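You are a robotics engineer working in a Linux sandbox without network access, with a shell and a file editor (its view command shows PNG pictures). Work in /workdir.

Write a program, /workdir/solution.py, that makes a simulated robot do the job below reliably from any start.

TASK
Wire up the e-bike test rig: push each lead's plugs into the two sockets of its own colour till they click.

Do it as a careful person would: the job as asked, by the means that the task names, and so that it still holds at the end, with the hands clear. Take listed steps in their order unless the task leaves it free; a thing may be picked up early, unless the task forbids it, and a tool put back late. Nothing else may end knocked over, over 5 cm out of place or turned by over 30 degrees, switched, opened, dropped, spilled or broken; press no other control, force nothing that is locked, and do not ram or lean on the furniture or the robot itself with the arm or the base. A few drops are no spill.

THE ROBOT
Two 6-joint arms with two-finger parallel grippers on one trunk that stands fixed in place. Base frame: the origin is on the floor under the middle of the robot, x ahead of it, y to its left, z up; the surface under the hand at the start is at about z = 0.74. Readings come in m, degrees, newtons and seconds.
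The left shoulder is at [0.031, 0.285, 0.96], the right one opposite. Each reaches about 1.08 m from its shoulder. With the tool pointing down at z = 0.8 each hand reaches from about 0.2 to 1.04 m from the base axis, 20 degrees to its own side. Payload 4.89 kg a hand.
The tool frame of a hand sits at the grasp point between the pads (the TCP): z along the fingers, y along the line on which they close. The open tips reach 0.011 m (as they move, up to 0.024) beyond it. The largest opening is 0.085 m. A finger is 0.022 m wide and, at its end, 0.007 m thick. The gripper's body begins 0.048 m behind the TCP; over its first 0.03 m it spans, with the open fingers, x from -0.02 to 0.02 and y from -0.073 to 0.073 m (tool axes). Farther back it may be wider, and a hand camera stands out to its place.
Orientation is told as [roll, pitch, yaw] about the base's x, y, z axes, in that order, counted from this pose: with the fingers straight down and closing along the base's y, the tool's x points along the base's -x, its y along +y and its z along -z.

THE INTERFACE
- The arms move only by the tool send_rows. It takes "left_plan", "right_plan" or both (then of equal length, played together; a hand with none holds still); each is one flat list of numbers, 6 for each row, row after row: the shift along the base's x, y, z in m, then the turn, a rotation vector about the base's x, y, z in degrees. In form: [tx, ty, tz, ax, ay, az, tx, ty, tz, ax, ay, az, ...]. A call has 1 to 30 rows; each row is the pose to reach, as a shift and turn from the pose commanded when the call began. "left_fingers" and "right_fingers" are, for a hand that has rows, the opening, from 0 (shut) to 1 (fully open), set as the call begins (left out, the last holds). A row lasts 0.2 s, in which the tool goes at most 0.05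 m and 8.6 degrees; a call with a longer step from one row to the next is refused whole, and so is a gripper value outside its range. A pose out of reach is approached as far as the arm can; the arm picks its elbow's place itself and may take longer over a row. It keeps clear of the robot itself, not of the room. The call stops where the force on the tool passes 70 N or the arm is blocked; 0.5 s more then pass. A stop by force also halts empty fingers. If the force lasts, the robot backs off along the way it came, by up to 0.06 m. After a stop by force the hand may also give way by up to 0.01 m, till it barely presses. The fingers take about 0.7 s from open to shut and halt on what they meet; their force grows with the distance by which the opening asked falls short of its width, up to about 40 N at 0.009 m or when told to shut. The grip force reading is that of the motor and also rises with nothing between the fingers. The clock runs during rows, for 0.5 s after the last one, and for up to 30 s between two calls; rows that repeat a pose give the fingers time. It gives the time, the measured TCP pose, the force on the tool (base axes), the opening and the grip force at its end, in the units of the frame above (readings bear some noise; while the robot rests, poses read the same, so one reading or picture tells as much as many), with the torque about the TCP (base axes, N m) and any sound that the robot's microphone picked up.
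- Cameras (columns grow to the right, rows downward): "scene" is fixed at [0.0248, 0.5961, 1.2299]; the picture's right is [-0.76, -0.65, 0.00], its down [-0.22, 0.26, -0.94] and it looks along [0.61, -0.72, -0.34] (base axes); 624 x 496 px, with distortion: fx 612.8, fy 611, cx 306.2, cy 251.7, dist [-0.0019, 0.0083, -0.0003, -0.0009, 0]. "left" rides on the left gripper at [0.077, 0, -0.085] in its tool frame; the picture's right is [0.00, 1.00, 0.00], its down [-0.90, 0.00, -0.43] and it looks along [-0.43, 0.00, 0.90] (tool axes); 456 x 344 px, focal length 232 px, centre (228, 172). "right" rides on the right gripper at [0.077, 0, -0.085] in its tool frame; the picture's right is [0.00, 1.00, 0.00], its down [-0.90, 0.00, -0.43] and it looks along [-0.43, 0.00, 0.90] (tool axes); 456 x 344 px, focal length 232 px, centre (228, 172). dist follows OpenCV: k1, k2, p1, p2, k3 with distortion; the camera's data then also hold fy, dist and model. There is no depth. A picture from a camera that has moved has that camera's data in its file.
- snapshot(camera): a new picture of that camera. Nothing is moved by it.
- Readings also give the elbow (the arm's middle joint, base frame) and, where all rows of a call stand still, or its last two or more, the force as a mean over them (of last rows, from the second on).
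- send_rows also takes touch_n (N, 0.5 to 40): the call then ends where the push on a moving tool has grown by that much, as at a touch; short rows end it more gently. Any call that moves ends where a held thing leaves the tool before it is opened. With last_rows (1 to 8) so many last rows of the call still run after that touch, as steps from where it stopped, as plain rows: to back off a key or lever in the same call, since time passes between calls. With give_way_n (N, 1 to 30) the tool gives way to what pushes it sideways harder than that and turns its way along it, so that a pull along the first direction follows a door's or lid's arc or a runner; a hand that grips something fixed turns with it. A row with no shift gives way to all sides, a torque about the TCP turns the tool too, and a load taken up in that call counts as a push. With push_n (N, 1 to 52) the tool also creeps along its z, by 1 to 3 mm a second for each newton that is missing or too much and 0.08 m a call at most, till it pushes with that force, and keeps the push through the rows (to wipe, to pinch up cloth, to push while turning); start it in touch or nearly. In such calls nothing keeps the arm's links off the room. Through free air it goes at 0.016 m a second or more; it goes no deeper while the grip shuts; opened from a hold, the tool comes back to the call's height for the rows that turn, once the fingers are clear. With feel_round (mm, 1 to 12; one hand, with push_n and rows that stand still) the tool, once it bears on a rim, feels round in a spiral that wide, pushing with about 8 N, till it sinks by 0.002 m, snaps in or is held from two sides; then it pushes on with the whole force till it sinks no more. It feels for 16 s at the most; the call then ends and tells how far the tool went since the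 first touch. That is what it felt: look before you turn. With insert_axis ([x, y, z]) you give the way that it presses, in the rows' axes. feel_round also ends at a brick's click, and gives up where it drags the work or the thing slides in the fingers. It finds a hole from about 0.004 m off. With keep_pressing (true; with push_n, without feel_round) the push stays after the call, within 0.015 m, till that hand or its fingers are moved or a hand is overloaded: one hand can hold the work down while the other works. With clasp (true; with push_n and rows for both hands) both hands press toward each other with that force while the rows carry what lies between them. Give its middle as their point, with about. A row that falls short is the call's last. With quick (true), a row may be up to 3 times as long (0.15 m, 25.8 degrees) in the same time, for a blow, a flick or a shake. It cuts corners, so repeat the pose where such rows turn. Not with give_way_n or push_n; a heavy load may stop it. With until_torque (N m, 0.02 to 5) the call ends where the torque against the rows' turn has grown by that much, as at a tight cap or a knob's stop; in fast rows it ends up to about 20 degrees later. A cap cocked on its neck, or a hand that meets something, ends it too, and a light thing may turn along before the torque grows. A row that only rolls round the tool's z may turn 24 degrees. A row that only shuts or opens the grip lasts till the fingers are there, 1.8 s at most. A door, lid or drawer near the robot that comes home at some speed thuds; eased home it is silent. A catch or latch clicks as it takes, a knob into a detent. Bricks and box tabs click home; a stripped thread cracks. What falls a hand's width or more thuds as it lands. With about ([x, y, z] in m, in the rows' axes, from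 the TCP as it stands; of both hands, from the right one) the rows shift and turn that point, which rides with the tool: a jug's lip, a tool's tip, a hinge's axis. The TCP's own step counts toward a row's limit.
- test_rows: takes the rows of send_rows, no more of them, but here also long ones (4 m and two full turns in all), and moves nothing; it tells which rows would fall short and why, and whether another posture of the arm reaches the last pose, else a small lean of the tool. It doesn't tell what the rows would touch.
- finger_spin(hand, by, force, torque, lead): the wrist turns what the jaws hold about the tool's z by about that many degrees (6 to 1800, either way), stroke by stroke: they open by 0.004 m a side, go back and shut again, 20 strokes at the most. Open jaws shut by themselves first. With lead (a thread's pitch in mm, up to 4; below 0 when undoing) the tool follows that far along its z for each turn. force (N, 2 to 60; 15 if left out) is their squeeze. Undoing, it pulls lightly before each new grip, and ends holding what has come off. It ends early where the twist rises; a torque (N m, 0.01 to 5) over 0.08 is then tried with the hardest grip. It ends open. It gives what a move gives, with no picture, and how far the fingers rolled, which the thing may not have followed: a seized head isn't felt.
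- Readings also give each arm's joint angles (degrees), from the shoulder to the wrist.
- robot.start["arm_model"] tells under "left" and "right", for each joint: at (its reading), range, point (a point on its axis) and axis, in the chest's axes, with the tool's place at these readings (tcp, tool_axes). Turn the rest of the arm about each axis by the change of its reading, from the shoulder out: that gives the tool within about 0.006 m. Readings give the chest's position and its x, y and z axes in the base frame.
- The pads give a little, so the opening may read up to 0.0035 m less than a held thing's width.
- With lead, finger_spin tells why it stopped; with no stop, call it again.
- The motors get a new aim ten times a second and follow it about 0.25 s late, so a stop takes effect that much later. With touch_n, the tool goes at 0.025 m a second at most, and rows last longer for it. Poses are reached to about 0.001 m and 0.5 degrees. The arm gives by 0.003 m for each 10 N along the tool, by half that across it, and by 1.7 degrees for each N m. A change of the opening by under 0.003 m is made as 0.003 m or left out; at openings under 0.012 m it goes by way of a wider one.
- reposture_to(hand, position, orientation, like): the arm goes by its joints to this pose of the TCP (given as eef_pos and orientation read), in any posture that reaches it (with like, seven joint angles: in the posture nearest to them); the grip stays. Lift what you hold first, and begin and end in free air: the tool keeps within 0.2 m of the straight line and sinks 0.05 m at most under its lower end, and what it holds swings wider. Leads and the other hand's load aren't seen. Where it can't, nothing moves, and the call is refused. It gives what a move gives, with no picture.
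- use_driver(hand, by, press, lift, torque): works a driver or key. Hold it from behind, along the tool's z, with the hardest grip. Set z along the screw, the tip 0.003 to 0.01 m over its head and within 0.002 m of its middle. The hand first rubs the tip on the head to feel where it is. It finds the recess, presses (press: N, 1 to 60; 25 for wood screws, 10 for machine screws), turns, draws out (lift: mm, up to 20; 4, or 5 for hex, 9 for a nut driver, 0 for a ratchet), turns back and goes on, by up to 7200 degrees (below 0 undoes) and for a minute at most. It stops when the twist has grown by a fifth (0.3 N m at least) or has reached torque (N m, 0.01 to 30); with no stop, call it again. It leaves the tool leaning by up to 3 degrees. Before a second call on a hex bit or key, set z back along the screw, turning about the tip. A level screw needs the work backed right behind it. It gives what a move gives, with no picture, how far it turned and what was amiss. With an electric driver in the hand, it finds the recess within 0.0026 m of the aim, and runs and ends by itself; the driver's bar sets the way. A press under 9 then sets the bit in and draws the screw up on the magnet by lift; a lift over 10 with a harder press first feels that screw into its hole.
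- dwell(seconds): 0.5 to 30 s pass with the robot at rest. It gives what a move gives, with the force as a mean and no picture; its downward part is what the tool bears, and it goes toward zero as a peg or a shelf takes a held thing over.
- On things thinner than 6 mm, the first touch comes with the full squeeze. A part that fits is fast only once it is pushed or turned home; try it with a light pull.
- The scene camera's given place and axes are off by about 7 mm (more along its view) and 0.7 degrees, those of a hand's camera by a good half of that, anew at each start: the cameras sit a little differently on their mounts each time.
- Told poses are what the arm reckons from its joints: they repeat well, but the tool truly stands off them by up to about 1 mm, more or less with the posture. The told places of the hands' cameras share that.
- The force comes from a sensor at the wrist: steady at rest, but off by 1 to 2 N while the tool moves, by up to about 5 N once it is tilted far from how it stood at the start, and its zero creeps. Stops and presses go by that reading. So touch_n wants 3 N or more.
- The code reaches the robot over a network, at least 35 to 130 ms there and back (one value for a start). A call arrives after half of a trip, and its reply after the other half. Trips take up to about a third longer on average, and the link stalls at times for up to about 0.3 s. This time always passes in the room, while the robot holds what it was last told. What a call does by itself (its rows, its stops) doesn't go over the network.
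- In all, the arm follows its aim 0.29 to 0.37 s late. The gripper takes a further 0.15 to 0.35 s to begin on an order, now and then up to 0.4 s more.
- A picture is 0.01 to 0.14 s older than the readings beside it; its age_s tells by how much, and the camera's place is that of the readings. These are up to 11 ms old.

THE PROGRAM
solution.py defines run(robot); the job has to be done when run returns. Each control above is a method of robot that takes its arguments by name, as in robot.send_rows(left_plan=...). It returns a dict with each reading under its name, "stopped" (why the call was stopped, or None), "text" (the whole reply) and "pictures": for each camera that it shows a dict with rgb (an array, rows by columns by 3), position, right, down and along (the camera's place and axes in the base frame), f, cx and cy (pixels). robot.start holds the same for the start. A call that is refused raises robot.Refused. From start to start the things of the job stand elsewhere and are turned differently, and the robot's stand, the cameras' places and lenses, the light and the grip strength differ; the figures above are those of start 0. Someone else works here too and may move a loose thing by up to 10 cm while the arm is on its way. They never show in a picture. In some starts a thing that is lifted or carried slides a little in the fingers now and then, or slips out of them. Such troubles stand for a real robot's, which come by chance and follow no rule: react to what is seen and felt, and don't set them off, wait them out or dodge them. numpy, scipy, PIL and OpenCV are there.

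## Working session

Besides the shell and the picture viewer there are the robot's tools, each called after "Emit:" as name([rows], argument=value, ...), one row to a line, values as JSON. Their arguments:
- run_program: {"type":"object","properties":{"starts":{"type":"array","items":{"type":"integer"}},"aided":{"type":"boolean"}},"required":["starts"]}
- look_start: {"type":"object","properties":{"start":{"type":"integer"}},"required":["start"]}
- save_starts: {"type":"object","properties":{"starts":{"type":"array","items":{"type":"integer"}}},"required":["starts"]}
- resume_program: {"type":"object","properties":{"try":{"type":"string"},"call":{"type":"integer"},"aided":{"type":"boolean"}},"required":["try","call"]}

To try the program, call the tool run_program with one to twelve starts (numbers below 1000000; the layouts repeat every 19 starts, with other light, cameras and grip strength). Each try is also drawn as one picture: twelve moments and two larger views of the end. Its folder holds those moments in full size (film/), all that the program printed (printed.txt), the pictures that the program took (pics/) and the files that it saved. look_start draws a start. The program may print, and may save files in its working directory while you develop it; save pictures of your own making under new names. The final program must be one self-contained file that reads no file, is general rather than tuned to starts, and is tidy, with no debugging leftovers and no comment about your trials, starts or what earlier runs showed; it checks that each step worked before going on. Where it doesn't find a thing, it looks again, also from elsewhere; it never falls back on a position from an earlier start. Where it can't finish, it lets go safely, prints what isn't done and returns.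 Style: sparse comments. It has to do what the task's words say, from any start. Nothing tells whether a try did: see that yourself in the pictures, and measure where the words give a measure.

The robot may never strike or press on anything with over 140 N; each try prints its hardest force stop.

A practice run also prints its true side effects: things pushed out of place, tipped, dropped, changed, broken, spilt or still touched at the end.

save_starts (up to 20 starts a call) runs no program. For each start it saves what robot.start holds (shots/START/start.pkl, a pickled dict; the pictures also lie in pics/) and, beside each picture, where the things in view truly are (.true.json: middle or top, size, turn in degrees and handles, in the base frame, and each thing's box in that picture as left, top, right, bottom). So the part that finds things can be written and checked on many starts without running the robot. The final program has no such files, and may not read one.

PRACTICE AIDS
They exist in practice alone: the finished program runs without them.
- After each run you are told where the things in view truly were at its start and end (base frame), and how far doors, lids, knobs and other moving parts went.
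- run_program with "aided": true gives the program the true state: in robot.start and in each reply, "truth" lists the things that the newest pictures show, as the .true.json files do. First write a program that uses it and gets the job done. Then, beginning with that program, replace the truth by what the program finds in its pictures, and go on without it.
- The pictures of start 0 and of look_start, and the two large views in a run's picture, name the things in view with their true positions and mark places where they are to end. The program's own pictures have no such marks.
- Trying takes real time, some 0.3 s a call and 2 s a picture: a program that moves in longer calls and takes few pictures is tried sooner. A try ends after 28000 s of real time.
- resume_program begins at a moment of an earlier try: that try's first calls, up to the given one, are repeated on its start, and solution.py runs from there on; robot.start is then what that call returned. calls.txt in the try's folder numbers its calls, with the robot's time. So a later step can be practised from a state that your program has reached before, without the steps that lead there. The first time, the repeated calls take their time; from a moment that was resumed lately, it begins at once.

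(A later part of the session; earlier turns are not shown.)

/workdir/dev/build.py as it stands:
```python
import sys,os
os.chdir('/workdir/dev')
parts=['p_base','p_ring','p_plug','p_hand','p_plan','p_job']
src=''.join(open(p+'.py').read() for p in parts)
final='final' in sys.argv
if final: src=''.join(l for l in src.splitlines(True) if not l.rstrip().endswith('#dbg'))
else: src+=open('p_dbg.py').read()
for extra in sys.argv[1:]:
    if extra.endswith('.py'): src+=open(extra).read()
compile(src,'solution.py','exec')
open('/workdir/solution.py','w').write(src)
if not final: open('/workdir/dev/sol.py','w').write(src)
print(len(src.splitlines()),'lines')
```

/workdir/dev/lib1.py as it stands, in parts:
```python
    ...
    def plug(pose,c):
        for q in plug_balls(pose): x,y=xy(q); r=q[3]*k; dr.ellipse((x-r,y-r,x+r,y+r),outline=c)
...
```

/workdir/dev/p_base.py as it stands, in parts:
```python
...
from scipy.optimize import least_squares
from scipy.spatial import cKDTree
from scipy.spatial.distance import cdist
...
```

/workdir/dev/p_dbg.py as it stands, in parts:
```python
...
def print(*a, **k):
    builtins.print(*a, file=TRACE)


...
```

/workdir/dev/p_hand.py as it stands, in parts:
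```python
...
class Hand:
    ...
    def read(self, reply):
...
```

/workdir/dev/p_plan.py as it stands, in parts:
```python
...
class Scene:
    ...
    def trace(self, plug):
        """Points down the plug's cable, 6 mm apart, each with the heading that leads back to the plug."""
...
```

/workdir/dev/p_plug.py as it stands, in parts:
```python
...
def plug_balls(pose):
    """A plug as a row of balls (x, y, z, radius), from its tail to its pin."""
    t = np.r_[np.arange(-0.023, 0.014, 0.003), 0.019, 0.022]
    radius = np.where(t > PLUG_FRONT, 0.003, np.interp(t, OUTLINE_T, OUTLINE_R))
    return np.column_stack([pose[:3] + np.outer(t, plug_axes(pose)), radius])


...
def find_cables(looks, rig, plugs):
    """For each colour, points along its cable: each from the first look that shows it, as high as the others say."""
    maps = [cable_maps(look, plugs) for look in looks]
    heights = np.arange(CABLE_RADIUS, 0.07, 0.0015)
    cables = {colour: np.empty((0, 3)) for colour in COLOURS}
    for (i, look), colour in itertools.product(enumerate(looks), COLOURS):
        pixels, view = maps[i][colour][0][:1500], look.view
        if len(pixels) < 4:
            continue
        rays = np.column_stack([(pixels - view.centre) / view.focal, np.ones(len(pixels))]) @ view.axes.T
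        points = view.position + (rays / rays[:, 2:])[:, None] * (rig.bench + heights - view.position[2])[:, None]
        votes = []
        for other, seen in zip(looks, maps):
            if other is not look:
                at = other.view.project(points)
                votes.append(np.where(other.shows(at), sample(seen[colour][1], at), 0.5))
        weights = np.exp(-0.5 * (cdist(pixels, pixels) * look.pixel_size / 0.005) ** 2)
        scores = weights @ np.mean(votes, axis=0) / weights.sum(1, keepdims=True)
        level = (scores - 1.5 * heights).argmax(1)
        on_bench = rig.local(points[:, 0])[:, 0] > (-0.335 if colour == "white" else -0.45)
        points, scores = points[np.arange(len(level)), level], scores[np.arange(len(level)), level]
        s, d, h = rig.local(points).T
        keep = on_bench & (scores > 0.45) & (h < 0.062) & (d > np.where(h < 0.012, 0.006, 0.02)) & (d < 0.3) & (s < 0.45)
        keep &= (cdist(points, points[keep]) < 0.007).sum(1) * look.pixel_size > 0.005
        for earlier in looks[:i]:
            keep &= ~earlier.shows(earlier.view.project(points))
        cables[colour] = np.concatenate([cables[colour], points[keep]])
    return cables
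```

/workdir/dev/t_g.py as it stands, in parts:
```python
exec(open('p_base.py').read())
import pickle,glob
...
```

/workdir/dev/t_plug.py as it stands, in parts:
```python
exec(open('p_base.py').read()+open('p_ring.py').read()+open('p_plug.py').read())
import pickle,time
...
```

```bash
    low = room[:2, ~hanging].min(initial=1)
    cost = 250 * np.clip(0.003 - low, 0, 0.004) + (BLOCKED - 500 * low if low < -0.001 else 0)
    cost += 3 * (-room[2:] / balls[:, 4]).max(initial=0)
    if room[:2, hanging].min(initial=1) > 0.001:
        return cost
    # Shut fingers go down beside the hanging cables and then shoulder them out of the way.
    entries, high = ENTRIES @ grip.level, balls[hanging]
    strain = grip.strain(rig, high, entries, 0 * entries, grip.opening)
    beside = np.abs(((high[:, :3] - grip.position - entries[:, None]) @ grip.axes)[..., :2]) - FINGER_BLOCKS[1, :2]
    gap = (beside.max(-1) - high[:, 3]).min(-1)
    prices = (1 + 20 * np.linalg.norm(entries, axis=1) + 2 * strain + 12 * (strain - 1).clip(0)
              + 300 * (0.004 - gap).clip(0))
    for choice in np.argsort(prices)[:25]:
        entry = entries[choice]
        if (prices[choice] < 20 and fits(rig, grip.raised(grip.over) + entry, grip.axes, 0)
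                and reachable(grip.raised(ENTRY_HEIGHT) + entry, grip.axes)):
            grip.entry = entry
            return cost + prices[choice]
    return np.inf


def rate_exit(rig, grip, plug, balls):
    """Choose how to draw the plug out from under what hangs over it before lifting it, and give the cost."""
    exits, high = EXITS @ grip.level, balls[grip.hanging(balls)]
    entry = np.zeros((1, 3)) if grip.entry is None else grip.entry[None]
    strain = grip.strain(rig, high, entry, exits, 2 * grip.radius)
    nose = np.linspace(grip.point, plug.centre + PIN_TIP * unit(plug.heading), 12)
    over = balls[balls[:, 2] > plug.centre[2] + 0.006]
    prices = 25 * np.linalg.norm(exits, axis=1) + np.nan_to_num(1.5 * strain + 12 * (strain - 1).clip(0), posinf=20)
    if len(over):
        apart, nearest = cKDTree(over[:, :2]).query((nose + exits[:, None])[..., :2])
        overlap = (over[nearest, 3] + 0.007 - apart).clip(0, 0.004)
        prices += (overlap * np.where(over[nearest, 4] < 0.006, 2500, 900)).max(1)
    for choice in np.argsort(prices):
        if fits(rig, grip.position + CLEAR_LIFT * UP + exits[choice], grip.axes, 2 * grip.radius):
            grip.exit = exits[choice]
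            return prices[choice]
    return 0.0


def best_grip(rig, plug, point, heading, radius, balls, stances):
    """The best of the grips at a point; stances are (lean, how far the fingers reach below the point, cost)."""
    if abs(wrap(heading - rig.inward)) > WIDEST_TURN:
        return None
    balls = balls[np.linalg.norm((balls[:, :3] - point)[:, :2], axis=1) < 0.12]
    near = balls[np.linalg.norm((balls[:, :3] - point)[:, :2], axis=1) < 0.075]
    spans = ((0.012, 0, 0), (0.0065, 0, 0.15), (0.0065, 0.0015, 0.4), (0.0065, -0.0015, 0.4))
    grips = []
    for (lean, depth, cost), (slack, aside, extra) in itertools.product(stances, spans):
        if min((grip.cost for grip in grips), default=np.inf) > cost + extra:
            grips.append(Grip(rig.bench, point, heading, radius, lean, slack, aside, depth))
            grips[-1].cost = cost + extra + rate_grip(rig, grips[-1], near)
    grips = [grip for grip in sorted(grips, key=lambda grip: grip.cost)[:4] if np.isfinite(grip.cost)]
    for grip in grips:
        grip.cost += 0.6 * rate_exit(rig, grip, plug, balls)
    return min(grips, key=lambda grip: grip.cost, default=None)


def body_grip(scene, plug):
    """The best grip on the plug that is firm enough to push it home."""
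    stances = ((15, 0.0075, 0), (25, 0.0075, 0.3), (15, 0.0045, 0.5), (35, 0.0075, 0.8))
    balls = scene.obstacles(plug, scene.trace(plug)[:4])
    return best_grip(scene.rig, plug, plug.centre, plug.heading, PLUG_RADIUS, balls, stances)


def plan_shift(scene, plug, shun):
    """For a plug that can't be taken for good where it lies: a grip on it or its cable, and where to bring that."""
    rig, cable = scene.rig, scene.trace(plug)
    balls = scene.obstacles(plug, cable)
    stances = ((15, 0.0075, 0.1), (0, 0.0075, 0), (30, 0.0075, 0.4))
    holds = [(plug.centre, plug.heading, PLUG_RADIUS, stances + ((0, 0.0016, 1.0),))]
    for point, heading in cable[2:-2]:
        height = rig.bench + CABLE_RADIUS if point[2] < rig.bench + 0.008 else point[2]
        holds.append((np.r_[point[:2], height], heading, CABLE_RADIUS, stances))
    grips = []
    for (point, heading, radius, stances), facing in itertools.product(holds, (0, np.pi)):
        grip = best_grip(rig, plug, point, heading + facing, radius, balls, stances)
        if grip:
            grip.cost += 40 * np.linalg.norm(point - plug.centre) + shun(point)
            grips.append(grip)
    plans = []
    for grip in sorted(grips, key=lambda grip: grip.cost)[:4]:
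        cost, goal = free_place(scene, plug, grip, balls)
        if goal:
            plans.append((grip.cost + cost, grip, goal))
    return min(plans, key=lambda plan: plan[0], default=None)


def at_rest(spread):
    """Distance from the face and splay of a loose plug that lies so far beside its lead's seated one."""
    return 0.027 + 2.4 * spread ** 2, 5.5 * spread


def resting_places(scene, plug):
    """Places (s, d, splay) where the plug's springy cable will let it lie, each with a cost."""
    rig = scene.rig
    splay = wrap(plug.heading - rig.inward)
    anchors = [s for s in SOCKETS[plug.colour] if s in scene.seated]
    places = []
    for aside, back in itertools.product(np.arange(-0.08, 0.081, 0.01), np.arange(-0.06, 0.061, 0.015)):
        s, d, _ = rig.local(plug.centre + aside * unit(plug.heading + np.pi / 2) - back * unit(plug.heading))
        if not anchors or abs(s - anchors[0]) < 0.165:
            swung = splay + aside / 0.16
            cost = (50 if anchors else 15) * abs(back)
            places += [(s, d, swung - np.clip(swung, -turn, turn), cost + 2 * turn) for turn in (0, 0.5, 1.2)]
    for anchor, spread, back in itertools.product(anchors, np.arange(-0.16, 0.161, 0.01), (0.005, 0.02, 0.035)):
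        d, splay = at_rest(spread)
        wrong_side = spread * (scene.vacant[plug.colour][0] - anchor) < 0
        places.append((anchor + spread, d + back, splay, 30 * back + 2.0 * wrong_side))
    return [place for place in places if -0.31 < place[0] < 0.34 and 0.03 < place[1] < 0.18]


def free_place(scene, plug, grip, balls):
    """The cost and the goal (position, axes, lift on the way) for the tool that brings the plug to lie clear."""
    rig, best = scene.rig, (np.inf, None)
    everything = cKDTree(balls[:, :2])
    hanging = cKDTree(balls[(balls[:, 2] > rig.bench + 0.014) | (balls[:, 3] == 0), :2])
    start, overhang = grip.position + grip.exit, np.linalg.norm(grip.point - plug.centre)
    for s, d, splay, cost in resting_places(scene, plug):
        centre, heading = rig.at(s, d, PLUG_RADIUS), rig.inward + splay
        turn = wrap(heading - plug.heading)
        tool = centre + Rotation.from_rotvec(turn * UP).apply(grip.position - plug.centre)
        tool[2] = grip.position[2] - (grip.point[2] - rig.bench - grip.radius)
        body, tail = (centre + np.outer(t, unit(heading)) for t in ((-0.014, 0, 0.014), (-0.035, -0.05, -0.065)))
        moved = np.linalg.norm(centre - plug.centre) + 0.03 * abs(turn)
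        cost += (300 * max(0.028 - everything.query(body[:, :2])[0].min(), 0)
                 + 60 * max(0.015 - everything.query(tail[:, :2])[0].min(), 0)
                 + 100 * max(0.02 - hanging.query(tail[:, :2])[0].min(), 0)
                 + 12 * moved + 200 * max(0.03 - moved, 0) + 4 * max(abs(splay) - 0.9, 0))
        if cost >= best[0] or abs(wrap(grip.heading + turn - rig.inward)) > WIDEST_TURN:
            continue
        passed = cdist(np.linspace(start, tool, 15)[:, :2], balls[:, :2]).min(0) < 0.02
        lift = max((balls[passed, 2] - rig.bench).max(initial=0) + 0.008, CLEAR_LIFT) + 0.15 * overhang
        cost += 50 * (lift - CLEAR_LIFT)
        axes = tool_axes(grip.heading + turn, grip.lean)
        if (cost < best[0] and fits(rig, tool - 0.003 * rig.axes[1], axes, grip.opening)
                and reachable(tool + ENTRY_HEIGHT * UP, axes)
                and stretch(centre + 0.02 * UP, tool_axes(heading, 15)) < LONGEST_STRETCH - 0.012):
            best = (cost, (tool, axes, lift))
    return best


def cover(colour, s, d):
    """How badly this lead, once plugged in at both ends, stands in the way of taking a plug at (s, d)."""
    first, second = SOCKETS[colour]
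    share = np.linspace(0, 1, 41)
    arc_s = np.r_[first + (second - first) * (share - 0.11 * np.sin(2 * np.pi * share)), first, second]
    arc_d = np.r_[0.04 + 0.095 * np.sin(np.pi * share) ** 0.9, 0.025, 0.025]
    nearness = np.clip((0.034 - np.hypot(arc_s - s, arc_d - d - 0.01)) / 0.014, 0, 1)
    return (nearness * np.interp(arc_d, [0.04, 0.07, 0.1, 0.13], [5, 2, 2, 4])).max()


def clutter(scene, colour, start, end):
    """How badly this lead, lying loose, stands in the way of a plug that slides from start to end (s, d)."""
    points = np.concatenate([scene.cloud[colour]] + [plug_balls(plug.pose)[:, :3] for plug in scene.plugs[colour]])
    apart = cdist(np.linspace(end, start, 10), scene.rig.local(points)[:, :2]).min(1)
    nearness = np.clip((0.026 - apart) / 0.008, 0, 1)
    return 2.0 * nearness[0] + 1.5 * nearness.max()


def openings(scene, colour):
    """The ways to go on with a lead: (plug, socket, where that plug lies, where the other lies, where it will lie)."""
    rig, (low, high) = scene.rig, sorted(SOCKETS[colour])
    plugs = scene.plugs[colour]
    places = [rig.local(plug.centre)[:2] for plug in plugs]
    if len(plugs) < 2:
        return [(plug, s, at, None, None) for plug, at in zip(plugs, places) for s in scene.vacant[colour]]
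    across = unit(np.angle(sum(np.exp(1j * plug.heading) for plug in plugs)) + np.pi / 2)
    order = (0, 1) if (plugs[1].centre - plugs[0].centre) @ across > 0 else (1, 0)
    ways = []
    for (a, b), s, side in ((order, low, 1), (order[::-1], high, -1)):
        spread = np.clip(side * (places[b][0] - s), 0.01, 0.16)
        stays = abs(s + side * spread - places[b][0]) < 0.015
        end = places[b] if stays else np.array([s + side * spread, at_rest(spread)[0]])
        ways.append((plugs[a], s, places[a], places[b], end))
    return ways


def rank_openings(scene):
    """The next plug and socket of each way to go on, with the trouble that it makes for the plugs still to come."""
    leads = frozenset(colour for colour in scene.plugs if scene.plugs[colour])
    ways = {colour: openings(scene, colour) for colour in leads}

    @functools.lru_cache(None)
    def hindrance(colour, k, other, lies_loose):
        _, _, first, second, end = ways[colour][k]
        slides = [(first, first)] + ([] if end is None else [(second, end)])
        return sum(clutter(scene, other, *slide) if lies_loose else cover(other, *slide[1]) for slide in slides)

    def price(colour, k, left):
        _, s, first, _, end = ways[colour][k]
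        cramped = 0 if end is None else np.interp(np.hypot(end[0] - s, 0.4 * end[1]), [0.03, 0.055], [5, 0])
        others = sum(hindrance(colour, k, other, other in left) for other in COLOURS if other != colour)
        return 3 * abs(first[0] - s) + cramped + others

    @functools.lru_cache(None)
    def least(left):
        return min((price(colour, k, left) + least(left - {colour})
                    for colour in left for k in range(len(ways[colour]))), default=0)

    return [(price(colour, k, leads) + least(leads - {colour}) - 8 * (len(scene.vacant[colour]) < 2), way[0], way[1])
            for colour in COLOURS if colour in leads for k, way in enumerate(ways[colour])]
E
cat > p_job.py <<'E'


# Places for the hand's camera: s, d, h, then the tool's lean and turn in degrees.
OVERVIEW = (0.0, 0.30, 0.34, 20, 0)
RING_VIEWS = [(-0.22, 0.19, 0.12, 45, 0), (-0.10, 0.16, 0.12, 45, 35), (0.0, 0.15, 0.17, 20, 0),
              (0.10, 0.16, 0.12, 45, -35), (0.22, 0.19, 0.12, 45, 0)]
LEAD_VIEWS = [(-0.22, 0.185, 0.28, 0, 0), (-0.10, 0.30, 0.24, 22, 0), (0.12, 0.185, 0.28, 0, 0),
              (0.22, 0.29, 0.22, 22, 0)]
OTHER_VIEWS = [(-0.26, 0.28, 0.24, 15, 0), (-0.12, 0.17, 0.22, 0, 0), (0.0, 0.30, 0.22, 22, 0),
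               (0.08, 0.17, 0.22, 0, 0), (0.24, 0.24, 0.25, 10, 0)]
CARRY_HEIGHT = 0.066
STANDOFF, ENTERED = PIN_TIP + 0.006, PIN_TIP - 0.002
LIGHT_TOUCH, CARRY_TOUCH, FIRM_PUSH, HARDEST_PUSH = 5, 7, 24, 46
MOST_ROUNDS = 45


class Job:
    def __init__(self, robot):
        self.hand, self.idle_hand = Hand(robot, "left"), Hand(robot, "right")
        self.rig, self.mount, self.places = None, np.zeros(6), {}
        self.filled, self.doubtful = {}, {}
        self.failures, self.setbacks = [], dict.fromkeys(COLOURS, 0)

    def travel(self, *poses, opening=None, berth=0.008, **options):
        """Move through poses, swerving where the hand would come near the rig."""
        hand, path = self.hand, [(self.hand.aim, self.hand.aim_axes)]
        for pose in poses:
            path += between(path[-1], pose, 0.035)
        width = max(hand.width, opening or 0)
        swerved = [(p + self.rig.axes[1] * max(berth - rig_clearance(self.rig, p, r, width), 0), r) for p, r in path]
        return hand.move(*swerved[1:], opening=opening, **options)

    def go_to_view(self, s, d, h, lean, turn):
        axes = tool_axes(self.rig.inward + np.radians(turn), lean)
        position = within_reach(self.rig.at(s, d, h) - axes @ CAMERA_ON_TOOL, axes)
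        self.travel((position, axes), opening=FULL_OPENING, berth=0.03, rest=1)

    def picture_from(self, *place):
        self.go_to_view(*place)
        return self.hand.picture()

    def look(self, picture):
        return Look(View(picture, self.mount), self.rig, self.hand.fingertips())

    def locate_rig(self):
        """Find the rig roughly, then measure it and the hand camera's seat from the rings; False if not found."""
        self.idle_hand.move((np.array([0.42, -0.60, 1.20]), None))
        for lookout in (None, (0.45, 0.25, -70), (0.65, 0.2, -90), (0.35, 0.15, -30)):
            if lookout:
                self.hand.move((np.array([*lookout[:2], 1.1]), tool_axes(np.radians(lookout[2]), 15)), rest=1)
            score, self.rig = search_rig(View(self.hand.picture(None if lookout else "scene")))
            if score < 0.2:
                continue
            pictures = [self.picture_from(*OVERVIEW)]
            score, self.rig = search_rig(View(pictures[0]))
            if score < 0.2:
                continue
            pictures += [self.picture_from(*place) for place in RING_VIEWS]
            measured = calibrate(pictures, self.rig)
            if measured:
                self.rig, self.mount, places = measured
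                self.places = dict(zip([s for colour in COLOURS for s in SOCKETS[colour]], places))
                note_rig(self)  #dbg
                return True
            self.go_to_view(*OVERVIEW)
        return False

    def survey(self):
        """Look over the leads, and again from elsewhere if a plug is missing."""
        scenes = []
        for views in (LEAD_VIEWS, OTHER_VIEWS):
            looks = []
            for place in views[::-1] if self.rig.local(self.hand.position)[0] > 0 else views:
                looks.append(self.look(self.picture_from(*place)))
                note_look(self, "survey" if views is LEAD_VIEWS else "other", looks[-1])  #dbg
            scenes.append(Scene(looks, self.rig, self.filled))
            note_scene(self, scenes[-1])  #dbg
            if scenes[-1].complete():
                self.filled = dict(scenes[-1].seated)
                break
        return max(scenes, key=lambda scene: len(scene.loose()) + len(scene.seated))

    def look_closer(self, scene, plug):
        """The plug as seen again from just above it, or None if it no longer lies there."""
        heading = self.rig.inward + np.clip(wrap(plug.heading - self.rig.inward), -1.3, 1.3)
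        axes = tool_axes(heading, 15)
        position = within_reach(plug.centre - 0.095 * axes[:, 2], axes)
        self.travel((position + 0.03 * UP, axes), (position, axes), opening=0.05, rest=1)
        look = self.look(self.hand.picture())
        note_look(self, "hover", look)  #dbg
        return scene.refine(look, plug)

    def shun(self, point):
        return sum(3 for place in self.failures if np.linalg.norm((place - point)[:2]) < 0.01)

    def doubt_all(self):
        """A cable may have been tugged: every plug that is in by now is to be pressed once more."""
        self.doubtful = {**dict.fromkeys(self.filled, FIRM_PUSH), **self.doubtful}

    def rise(self, opening, among_cables=True):
        """Let go and draw the fingers straight back out; if they catch on a cable, wriggle them free."""
        hand = self.hand
        hand.move(opening=opening, rest=3)
        bottom = hand.aim
        lift = hand.axes[:, 2] * max(0.1 - self.rig.local(bottom)[2], 0.01) / hand.axes[2, 2]
        if among_cables:
            for aside in (0, 0.012, -0.012):
                if hand.move((bottom + lift + aside * hand.axes[:, 1], None), step=0.005, touch_n=LIGHT_TOUCH):
                    return
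                self.doubt_all()
                hand.move((bottom + 0.15 * lift, None), step=0.005, touch_n=2 * LIGHT_TOUCH)
        hand.move((bottom + lift, None), step=0.015)

    def take(self, grip):
        """Close the fingers at the grip; whether they hold one thing of the expected width. If not, they leave."""
        hand, shoulders = self.hand, grip.entry is not None
        entry = grip.entry if shoulders else 0.0
        above = grip.raised(ENTRY_HEIGHT) + entry
        if not self.travel((above, grip.axes), berth=0.001, rest=2, opening=0.0 if shoulders else grip.opening):
            return False
        hand.settle(above, grip.axes, 0.0008)
        careful = dict(step=0.005, touch_n=LIGHT_TOUCH)
        if shoulders:
            hover = grip.raised(grip.over)
            if not (hand.move((hover + entry, None), **careful) and hand.move((hover, None), **careful)):
                note_look(self, "blocked", self.look(hand.picture()))  #dbg
                self.doubt_all()
                hand.move((np.r_[(hover + entry)[:2], hand.aim[2]], None), **careful)
                self.rise(0.0)
                return False
            hand.move(opening=grip.opening, rest=3)
        hand.move((grip.position, None), **careful)
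        short = hand.position[2] - grip.position[2]
        if short < 0.0025:
            hand.move(opening=0.0, rest=4)
            note(self, "short %.1f width %.1f" % (short * 1e3, hand.width * 1e3))  #dbg
            if holds(hand, grip.radius):
                return True
        note(self, "not taken, short %.1f" % (short * 1e3))  #dbg
        note_look(self, "blocked", self.look(hand.picture()))  #dbg
        self.rise(grip.opening)
        return False

    def bring(self, grip, *poses):
        """Carry what is held out from among the cables and through poses; if it snags or slips, give it up."""
        hand = self.hand
        lifted = hand.aim + CLEAR_LIFT * UP
        path = [(lifted, hand.aim_axes), (lifted + grip.exit, hand.aim_axes), *poses]
        if self.travel(*path, berth=0.001, step=0.02, touch_n=CARRY_TOUCH, rest=1) and holds(hand, grip.radius):
            return True
        note(self, "bring failed at %s w %.1f" % (self.rig.local(hand.position), hand.width * 1e3))  #dbg
        note_look(self, "snag", self.look(hand.picture()))  #dbg
        if holds(hand, grip.radius):
            self.doubt_all()
            legs = [np.linspace(a[0], b[0], 20) for a, b in zip(path, path[1:])]
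            leg = np.argmin([np.linalg.norm(points - hand.position, axis=1).min() for points in legs])
            self.travel(*path[leg:0:-1], berth=0.001, step=0.02, touch_n=2 * CARRY_TOUCH)
            self.lower(grip.position[2])
        self.rise(grip.opening)
        return False

    def lower(self, level):
        hand = self.hand
        hand.move((np.r_[hand.aim[:2], level + 0.001], None), step=0.005, touch_n=LIGHT_TOUCH)

    def shift_plug(self, scene, plug):
        """Bring a plug that can't be taken for good where it lies to a free place."""
        plan = plan_shift(scene, plug, self.shun)
        if not plan:
            note(self, "no shift plan")  #dbg
            return
        _, grip, (position, axes, lift) = plan
        note_grip(self, "shift cost %.1f to %s turn %.0f lift %.0f" % (plan[0], self.rig.local(position), np.degrees(Rotation.from_matrix(axes @ grip.axes.T).as_rotvec()[2]), lift * 1e3), grip)  #dbg
        self.failures.append(grip.point)
        level = max(position[2] + lift, grip.position[2] + CLEAR_LIFT)
        poses = (np.r_[(grip.position + grip.exit)[:2], level], grip.axes), (np.r_[position[:2], level], axes)
        if self.take(grip) and self.bring(grip, *poses):
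            self.lower(position[2])
            note_look(self, "shifted", self.look(self.hand.picture()))  #dbg
            self.rise(grip.opening)

    def socket_pose(self, s, held, lean):
        """The tool's pose with the held plug's middle in the socket's mouth, rolled as far as the reach needs."""
        for roll in range(0, 46, 5):
            axes = tool_axes(self.rig.inward, lean, roll)
            mouth = self.rig.at(self.places[s], 0, SOCKET_HEIGHT) - axes @ held
            if stretch(mouth + (CARRY_HEIGHT - SOCKET_HEIGHT) * UP, axes) < LONGEST_STRETCH:
                break
        return mouth, axes

    def plug_in(self, scene, plug, grip, s):
        """Take the plug and push it into the socket at s; whether it went in."""
        hand, outward = self.hand, self.rig.axes[1]
        if not self.take(grip):
            return False
        held = (plug.centre - hand.position) @ hand.axes * (1, 0, 1)
        note_held(self, "grip", plug, held)  #dbg
        mouth, axes = self.socket_pose(s, held, grip.lean - np.degrees(plug.pitch))
        ready = mouth + STANDOFF * outward
        above = ready + (CARRY_HEIGHT - SOCKET_HEIGHT) * UP + 0.008 * outward
        lifted = np.r_[(hand.aim + grip.exit + 0.005 * outward)[:2], above[2]]
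        if not self.bring(grip, (lifted, hand.aim_axes), (above, axes), (ready, axes)):
            return False
        hand.settle(ready, axes, 0.0004)
        note_held(self, "pre", plug, held)  #dbg
        clicked, depth = self.push(mouth, PLUG_FRONT, HARDEST_PUSH)
        if not clicked and depth > ENTERED:
            note_held(self, "miss", plug, held)  #dbg
            clicked, depth = self.feel_in(mouth)
        if clicked or depth < ENTERED:
            self.filled[s] = plug.colour
            self.doubtful.pop(s, None)
            self.rise(0.02, among_cables=False)
            if not clicked:
                self.press_again(s, HARDEST_PUSH)
            return True
        hand.move((ready, axes), (above, axes), step=0.01)
        _, goal = free_place(scene, plug, grip, scene.obstacles(plug, scene.trace(plug)))
        position, axes = goal[:2] if goal else (grip.position + grip.exit, grip.axes)
        self.travel((np.r_[position[:2], above[2]], axes), berth=0.001, step=0.02, touch_n=CARRY_TOUCH)
        self.lower(position[2])
        self.rise(grip.opening)
        return False

    def push(self, mouth, start, most):
        """Push the held plug on in steps till it clicks or resists; whether it clicked, and how far out it stayed."""
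        hand, outward = self.hand, self.rig.axes[1]
        idle, clicked = hand.force, False
        trail = ""  #dbg
        for d in np.arange(start - 0.001, -0.006, -0.003):
            hand.move((mouth + d * outward, None), step=0.003, rest=1)
            depth, force = (hand.position - mouth) @ outward, (hand.force - idle) @ outward
            trail += " | %.1f %.0fN %s" % (depth * 1e3, force, hand.heard)  #dbg
            if clicked:
                break
            clicked = "snap" in hand.heard
            if not clicked and (hand.halted or force > (FIRM_PUSH - 4 if depth > ENTERED else most)):
                break
        note(self, "push" + trail)  #dbg
        hand.move((hand.position, None), step=0.004)
        return clicked, depth

    def feel_in(self, mouth):
        """The pin bears on the socket's rim: feel round for the hole and push on there."""
        hand, outward = self.hand, self.rig.axes[1]
        hand.shift(0.001 * outward)
        hand.move(rest=2, push_n=12, feel_round=6, insert_axis=(-outward).tolist())
        hand.aim, hand.aim_axes = hand.position, hand.axes
        note(self, "feel %s %s: %s" % (self.rig.axes @ (hand.position - mouth) * 1e3, hand.heard, hand.reply["text"][:330].replace("\n", " ")))  #dbg
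        depth, snapped = (hand.position - mouth) @ outward, "snap" in hand.heard
        clicked, depth = self.push(hand.position - depth * outward, depth - 0.003, FIRM_PUSH if snapped else HARDEST_PUSH)
        return clicked or snapped, depth

    def press_again(self, s, most):
        """Take the plug in the socket at s a little farther back and press it home."""
        hand, outward = self.hand, self.rig.axes[1]
        mouth, axes = self.socket_pose(s, np.array([0.0, 0.0, 0.0205]), 15)
        start = PLUG_FRONT + 0.003
        position = mouth + start * outward
        self.travel((position - 0.075 * axes[:, 2], axes), opening=0.02, berth=0.001, rest=3)
        if hand.move((position, None), step=0.005, touch_n=CARRY_TOUCH):
            hand.move(opening=0.0, rest=4)
            note(self, "again %.0f width %.1f" % (s * 1e3, hand.width * 1e3))  #dbg
            if holds(hand, PLUG_RADIUS):
                self.push(mouth, start - 0.004, most)
        self.rise(0.02, among_cables=False)

    def advance(self, scene):
        """Plug in the plug that makes the least trouble, or shift it to where it can be taken."""
        options = []
        for trouble, plug, s in rank_openings(scene):
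            grip = body_grip(scene, plug)
            effort = min(grip.cost if grip else BLOCKED, BLOCKED) + self.shun(plug.centre)
            options.append((trouble + 0.6 * effort + 1.5 * self.setbacks[plug.colour], s, plug))
        _, s, rough = min(options, key=lambda option: option[0])
        plug = self.look_closer(scene, rough)
        note_plug(self, ("" if plug else "GONE ") + "to %.0f [%s]" % (s * 1e3, " ".join("%s%.0f" % (p.colour[0], c) for c, _, p in options)), plug or rough)  #dbg
        grip = plug and body_grip(scene, plug)
        note_grip(self, "body", grip)  #dbg
        if plug and (not grip or grip.cost + self.shun(plug.centre) >= BLOCKED):
            self.shift_plug(scene, plug)
        elif plug and self.plug_in(scene, plug, grip, s):
            return
        self.failures.append(rough.centre)
        self.setbacks[rough.colour] += 1

    def wire(self):
        """Work till every socket holds its plug or nothing more can be done; the last survey."""
        scene = self.survey()
        for _ in range(MOST_ROUNDS):
            if scene.loose():
                self.advance(scene)
            elif self.doubtful:
                doubtful, self.doubtful = self.doubtful, {}
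                for s in sorted(set(doubtful) & set(scene.seated)):
                    self.press_again(s, doubtful[s])
            else:
                break
            scene = self.survey()
        return scene


def holds(hand, radius):
    return 1.6 * radius - 0.002 < hand.width < 2 * radius + 0.002


def within_reach(position, axes):
    while stretch(position, axes) > LONGEST_STRETCH:
        position = position + 0.02 * (SHOULDER - position) * (1, 1, 0)
    return position


def run(robot):
    job = Job(robot)
    if not job.locate_rig():
        print("The rig's sockets were not found; nothing is plugged in.")
        return
    scene = job.wire()
    missing = [colour for colour, places in scene.vacant.items() for _ in places]
    print("Not plugged in: " + ", ".join(missing) if missing else "All twelve plugs are in.")
E
python - <<'E'
s=open('/workdir/dev/p_dbg.py').read()
s=s.replace("seated=dict(job.seated)","seated=dict(job.filled)").replace("set(job.seated)","set(job.filled)")
a=s.index("def note_grip"); b=s.index("def note_held")
s=s[:a]+'''def grip_text(rig, grip):
    return grip and "at %s r%.0f face %.0f lean %d open %.0f low %.1f entry %s exit %s cost %.1f" % (
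        (rig.local(grip.point) * 1e3).round(), grip.radius * 1e3, np.degrees(wrap(grip.heading - rig.inward)), grip.lean, grip.opening * 1e3,
        (grip.point[2] + grip.radius + 0.002 - grip.over - rig.bench) * 1e3,
        None if grip.entry is None else (grip.level @ grip.entry * 1e3).round()[:2], (grip.level @ grip.exit * 1e3).round()[:2], grip.cost)


def note_grip(job, text, grip):
    print("   %s grip" % text, grip_text(job.rig, grip))


'''+s[b:]
s=s.replace('''    note_look(job, tag, job.look(hand.picture()))
    colour =''','''    if tag == "grip":
        return
    note_look(job, tag, job.look(hand.picture()))
    colour =''')
s=s.replace('''"#%d call %d t%.0f real %.0f seated %d%s%s" % (len(LOG["log"]) - 4,''','''"#%d call %d t%.0f real %.0f seated %d%s%s" % (len(LOG["log"]) - len(scene.looks),''')
open('/workdir/dev/p_dbg.py','w').write(s)
s=open('/workdir/dev/lib1.py').read()
a=s.index("def local_draw")
s=s[:a]+'''def local_draw(sc,p,grip=None,goal=None,k=2400,size=460):
    """obstacles round a plug, rig face at the bottom"""
    rig=sc.rig; W=Image.new('RGB',(size,size),(30,30,30)); dr=ImageDraw.Draw(W); P=sc.obstacles(p,sc.trace(p)[:4]); P=P[np.argsort(P[:,2])]
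    c0=rig.local(p.centre)
    def xy(q): s,d,_=rig.local(q[:3])-c0; return (size/2+s*k,size*0.65-d*k)
    dr.line([(0,size*0.65+c0[1]*k),(size,size*0.65+c0[1]*k)],fill=(120,120,120))
    for q in P:
        h=(q[2]-rig.bench); x,y=xy(q); c=[(60,60,255),(0,200,255),(0,220,0),(255,255,0),(255,128,0),(255,0,0),(255,0,255)][int(np.clip(h/0.0065,0,6))]; r=q[3]*k
        dr.ellipse((x-r,y-r,x+r,y+r),fill=c)
    def plug(pose,c):
        for q in plug_balls(pose): x,y=xy(q); r=q[3]*k; dr.ellipse((x-r,y-r,x+r,y+r),outline=c)
    plug(p.pose,(255,255,255))
    for q,_ in sc.trace(p): x,y=xy(q); dr.ellipse((x-2,y-2,x+2,y+2),outline=(255,255,255))
    def box(pos,axes,o,c):
        for sg in (1,-1): dr.polygon([xy(pos+axes@(x,sg*y,TIP)) for x,y in ((.011,o/2),(-.011,o/2),(-.011,o/2+.007),(.011,o/2+.007))],outline=c)
    if grip:
        box(grip.position,grip.axes,grip.opening,(255,255,255))
        if grip.entry is not None: box(grip.position+grip.entry,grip.axes,0,(0,255,0))
        if np.linalg.norm(grip.exit)>1e-4: box(grip.position+grip.exit,grip.axes,2*grip.radius,(255,120,120))
    if goal:
        box(goal[0],goal[1],2*grip.radius,(255,255,0)); Rr=goal[1]@grip.axes.T
        plug(np.r_[goal[0]+Rr@(p.centre-grip.position),p.heading+Rotation.from_matrix(Rr).as_rotvec()[2],0],(255,255,0))
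    return W
'''
open('/workdir/dev/lib1.py','w').write(s)
E
cat > loc.py <<'E'
from lib1 import *
ims=[]
for a in sys.argv[1:]:
    run,ii=a.split(':'); D=load(run)
    for i in ii.split(','):
        sc,p=hovered(D,int(i)); t=time.time(); g=body_grip(sc,p); txt='body %s'%grip_text(sc.rig,g); goal=None
        if not g or g.cost>=BLOCKED:
            pl=plan_shift(sc,p,lambda p:0)
            if pl: _,g,goal=pl; txt+='\nshift %.1f lift %.0f %s'%(pl[0],goal[2]*1e3,grip_text(sc.rig,g))
        im=local_draw(sc,p,g,goal); txt=txt.replace(' entry','\n   entry')
        ImageDraw.Draw(im).text((3,3),f"{run} #{i} {p.colour} h {D['R'].local(p.centre)[2]*1e3:.1f} p {np.degrees(p.pitch):.0f} {time.time()-t:.1f}s\n"+txt,fill=(255,255,255)); ims.append(im)
stack(ims,'a',4)
E
python build.py; grep -n "shift\|entry -\?[0-9]" ../runs/010_start[134]/trace.txt ../runs/009_start0/trace.txt | cut -c1-170; python loc.py 010_start2:25,30,45,50,58,68,84,108,122,127,132,137
```

```text
1317 lines
../runs/010_start1/trace.txt:53:   body grip at [-0.126  0.068  0.008] lean 15 open 19 aside 0.0 entry 40 cost 22.9
../runs/010_start1/trace.txt:54:   shift r2.3 cost 2.5 to [-0.13   0.126  0.026] grip at [-0.169  0.119  0.002] lean 15 open 17 aside 0.0 entry None cost 2.0
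../runs/010_start1/trace.txt:75:   body grip at [0.031 0.136 0.007] lean 35 open 19 aside 1.5 entry -16 cost 22.1
../runs/010_start1/trace.txt:76:   shift r2.3 cost 2.4 to [0.083 0.208 0.026] grip at [0.01  0.173 0.002] lean 15 open 17 aside 0.0 entry None cost 1.3
../runs/010_start1/trace.txt:87:   body grip at [0.061 0.121 0.007] lean 15 open 19 aside 1.5 entry 0 cost 17.7
../runs/010_start1/trace.txt:88:   shift r2.3 cost 2.1 to [0.105 0.129 0.026] grip at [0.113 0.137 0.002] lean 15 open 17 aside 0.0 entry None cost 1.6
../runs/010_start3/trace.txt:10:   shift r2.3 cost 4.5 to [-0.106  0.083  0.026] grip at [-0.197  0.094  0.002] lean 15 open 11 aside 1.5 entry 8 cost 3.3
../runs/010_start3/trace.txt:15:   shift r2.3 cost 5.6 to [-0.101  0.131  0.026] grip at [-0.161  0.136  0.002] lean 15 open 11 aside 0.0 entry 12 cost 4.7
../runs/010_start3/trace.txt:21:   shift r2.3 cost 6.9 to [-0.108  0.084  0.026] grip at [-0.197  0.105  0.002] lean 15 open 11 aside -1.5 entry None cost 5.7
../runs/010_start3/trace.txt:27:   shift r2.3 cost 6.2 to [-0.125  0.109  0.027] grip at [-0.114  0.096  0.002] lean 25 open 11 aside 1.5 entry 16 cost 5.3
../runs/010_start3/trace.txt:33:   shift r2.3 cost 5.5 to [-0.119  0.133  0.026] grip at [-0.122  0.124  0.002] lean 15 open 11 aside 0.0 entry 16 cost 5.0
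../runs/010_start3/trace.txt:104:   body grip at [-0.085  0.04   0.008] lean 35 open 19 aside 1.5 entry -24 cost 19.4
../runs/010_start3/trace.txt:105:   shift r2.3 cost 4.6 to [-0.078  0.206  0.026] grip at [-0.105  0.141  0.002] lean 15 open 11 aside -1.5 entry None cost 3.3
../runs/010_start3/trace.txt:109:   body grip at [-0.077  0.094  0.008] lean 15 open 19 aside 1.5 entry 0 cost 13.3
../runs/010_start3/trace.txt:110:   shift r2.3 cost 2.5 to [-0.048  0.172  0.026] grip at [-0.078  0.167  0.002] lean 15 open 17 aside 0.0 entry None cost 2.2
../runs/010_start3/trace.txt:121:   body grip at [-0.128  0.043  0.008] lean 25 open 19 aside 1.5 entry 0 cost 16.5
../runs/010_start3/trace.txt:122:   shift r2.3 cost 6.7 to [-0.13   0.135  0.026] grip at [-0.096  0.115  0.002] lean 15 open 11 aside 0.0 entry 20 cost 4.6
../runs/010_start3/trace.txt:128:   body grip at [-0.164  0.055  0.007] lean 25 open 19 aside -1.5 entry -12 cost 2.4
../runs/010_start4/trace.txt:40:   shift r2.3 cost 10.7 to [-0.019  0.124  0.032] grip at [0.041 0.059 0.014] lean 15 open 11 aside -1.5 entry None cost 1.6
../runs/010_start4/trace.txt:61:   body grip at [0.069 0.092 0.006] lean 15 open 19 aside 1.5 entry 12 cost 17.7
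../runs/010_start4/trace.txt:62:   shift r2.3 cost 3.8 to [0.198 0.077 0.026] grip at [0.106 0.113 0.002] lean 15 open 17 aside 0.0 entry None cost 1.3
../runs/010_start4/trace.txt:90:   body grip at [0.228 0.083 0.006] lean 15 open 19 aside 0.0 entry 8 cost 1.7grep: ../runs/009_start0/trace.txt: No such file or directory
```

View /workdir/view/a.png

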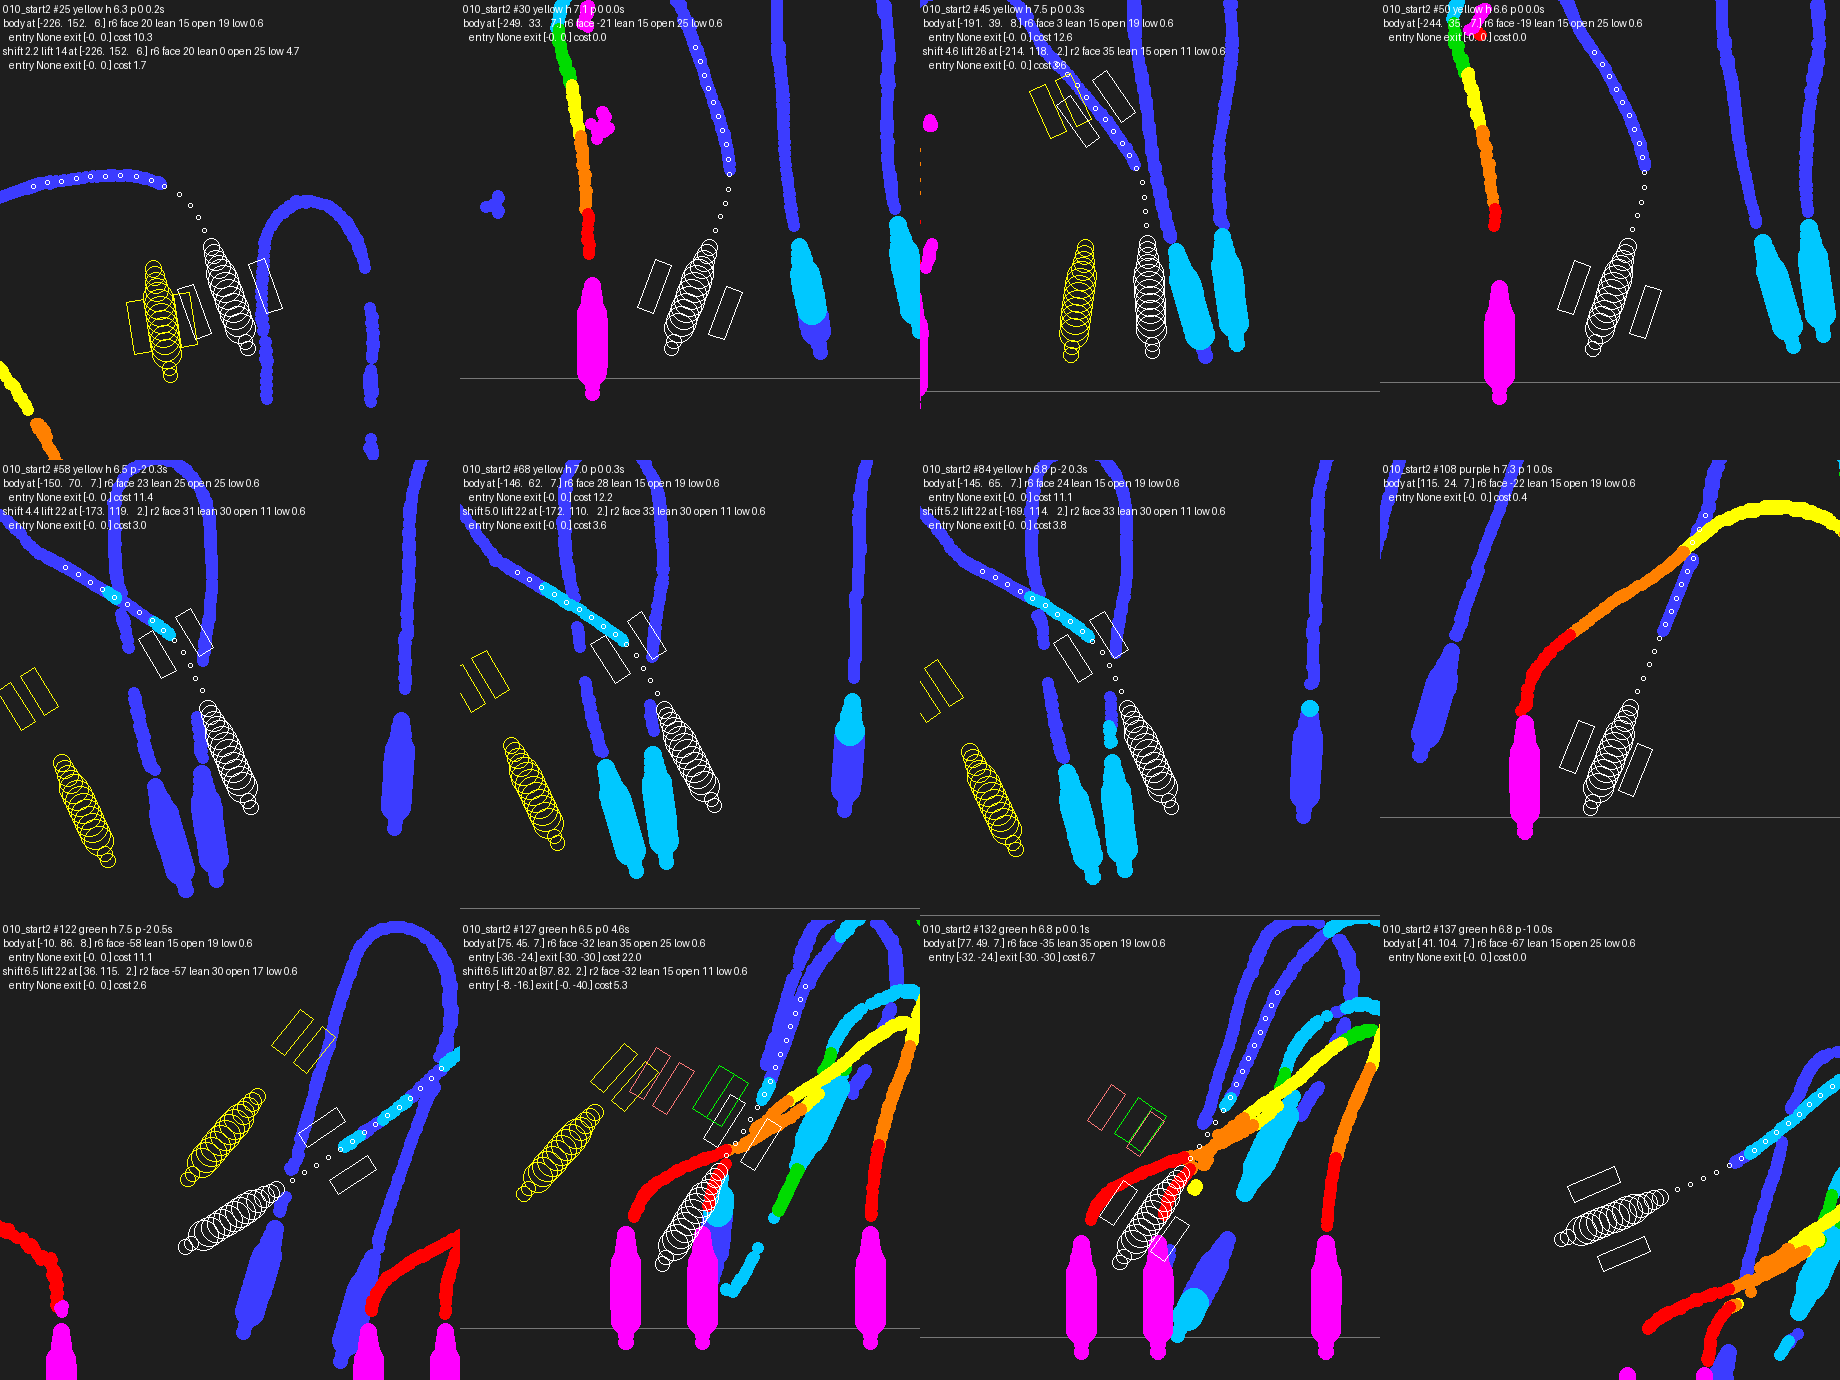

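```bash
cd /workdir/dev; python - <<'E'
s=open('p_plug.py').read()
s=s.replace('''        cables[colour] = np.concatenate([cables[colour], points[keep]])
    return cables
''','''        cables[colour] = np.concatenate([cables[colour], points[keep]])
    return {colour: bridged(points, [plug for plug in plugs if plug.colour == colour])
            for colour, points in cables.items()}


def bridged(points, plugs):
    """A cable's points, thinned out, with the stretches that lie hidden filled in."""
    points = np.concatenate([points] + [plug_balls(plug.pose)[:1, :3] for plug in plugs])
    points = points[np.unique((points / 0.0015).round(), axis=0, return_index=True)[1]]
    links = minimum_spanning_tree(cdist(points, points)).tocoo()
    return np.concatenate([points] + [np.linspace(points[a], points[b], int(gap / 0.002) + 2)[1:-1]
                                      for a, b, gap in zip(links.row, links.col, links.data) if 0.003 < gap < 0.032])
''')
s=s.replace('''        keep = on_bench & (scores > 0.45) & (h < 0.062) & (d > np.where(h < 0.012, 0.006, 0.02)) & (d < 0.3) & (s < 0.45)
''','''        keep = on_bench & (scores > 0.45) & (h < 0.062) & (d > np.where(h < 0.012, 0.006, 0.02))
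        keep &= (d < 0.3) & (s < 0.45)
''')
open('p_plug.py','w').write(s)
s=open('p_base.py').read()
s=s.replace("from scipy.spatial import","from scipy.sparse.csgraph import minimum_spanning_tree\nfrom scipy.spatial import",1)
open('p_base.py','w').write(s)
E
python build.py; python - <<'E'
from lib1 import *
for run in ['010_start1','010_start3','010_start4']:
    L=open(f'../runs/{run}/trace.txt').read().split('\n#')
    print(run,[int(b.split()[0])+4 for b in L[1:] if 'shift' in b or re.search('entry -?\d',b)])
E
```

```text
1329 lines
010_start1 [53, 79, 91]
010_start3 [11, 16, 22, 27, 33, 109, 114, 126, 131]
010_start4 [39, 58, 91]<stdin>:4: SyntaxWarning: invalid escape sequence '\d'
```

```bash
cd /workdir/dev; python loc.py 010_start1:53,79,91 010_start3:11,16,109,114,126,131 010_start4:39,58 010_start2:58
```

```text
(no output)
```

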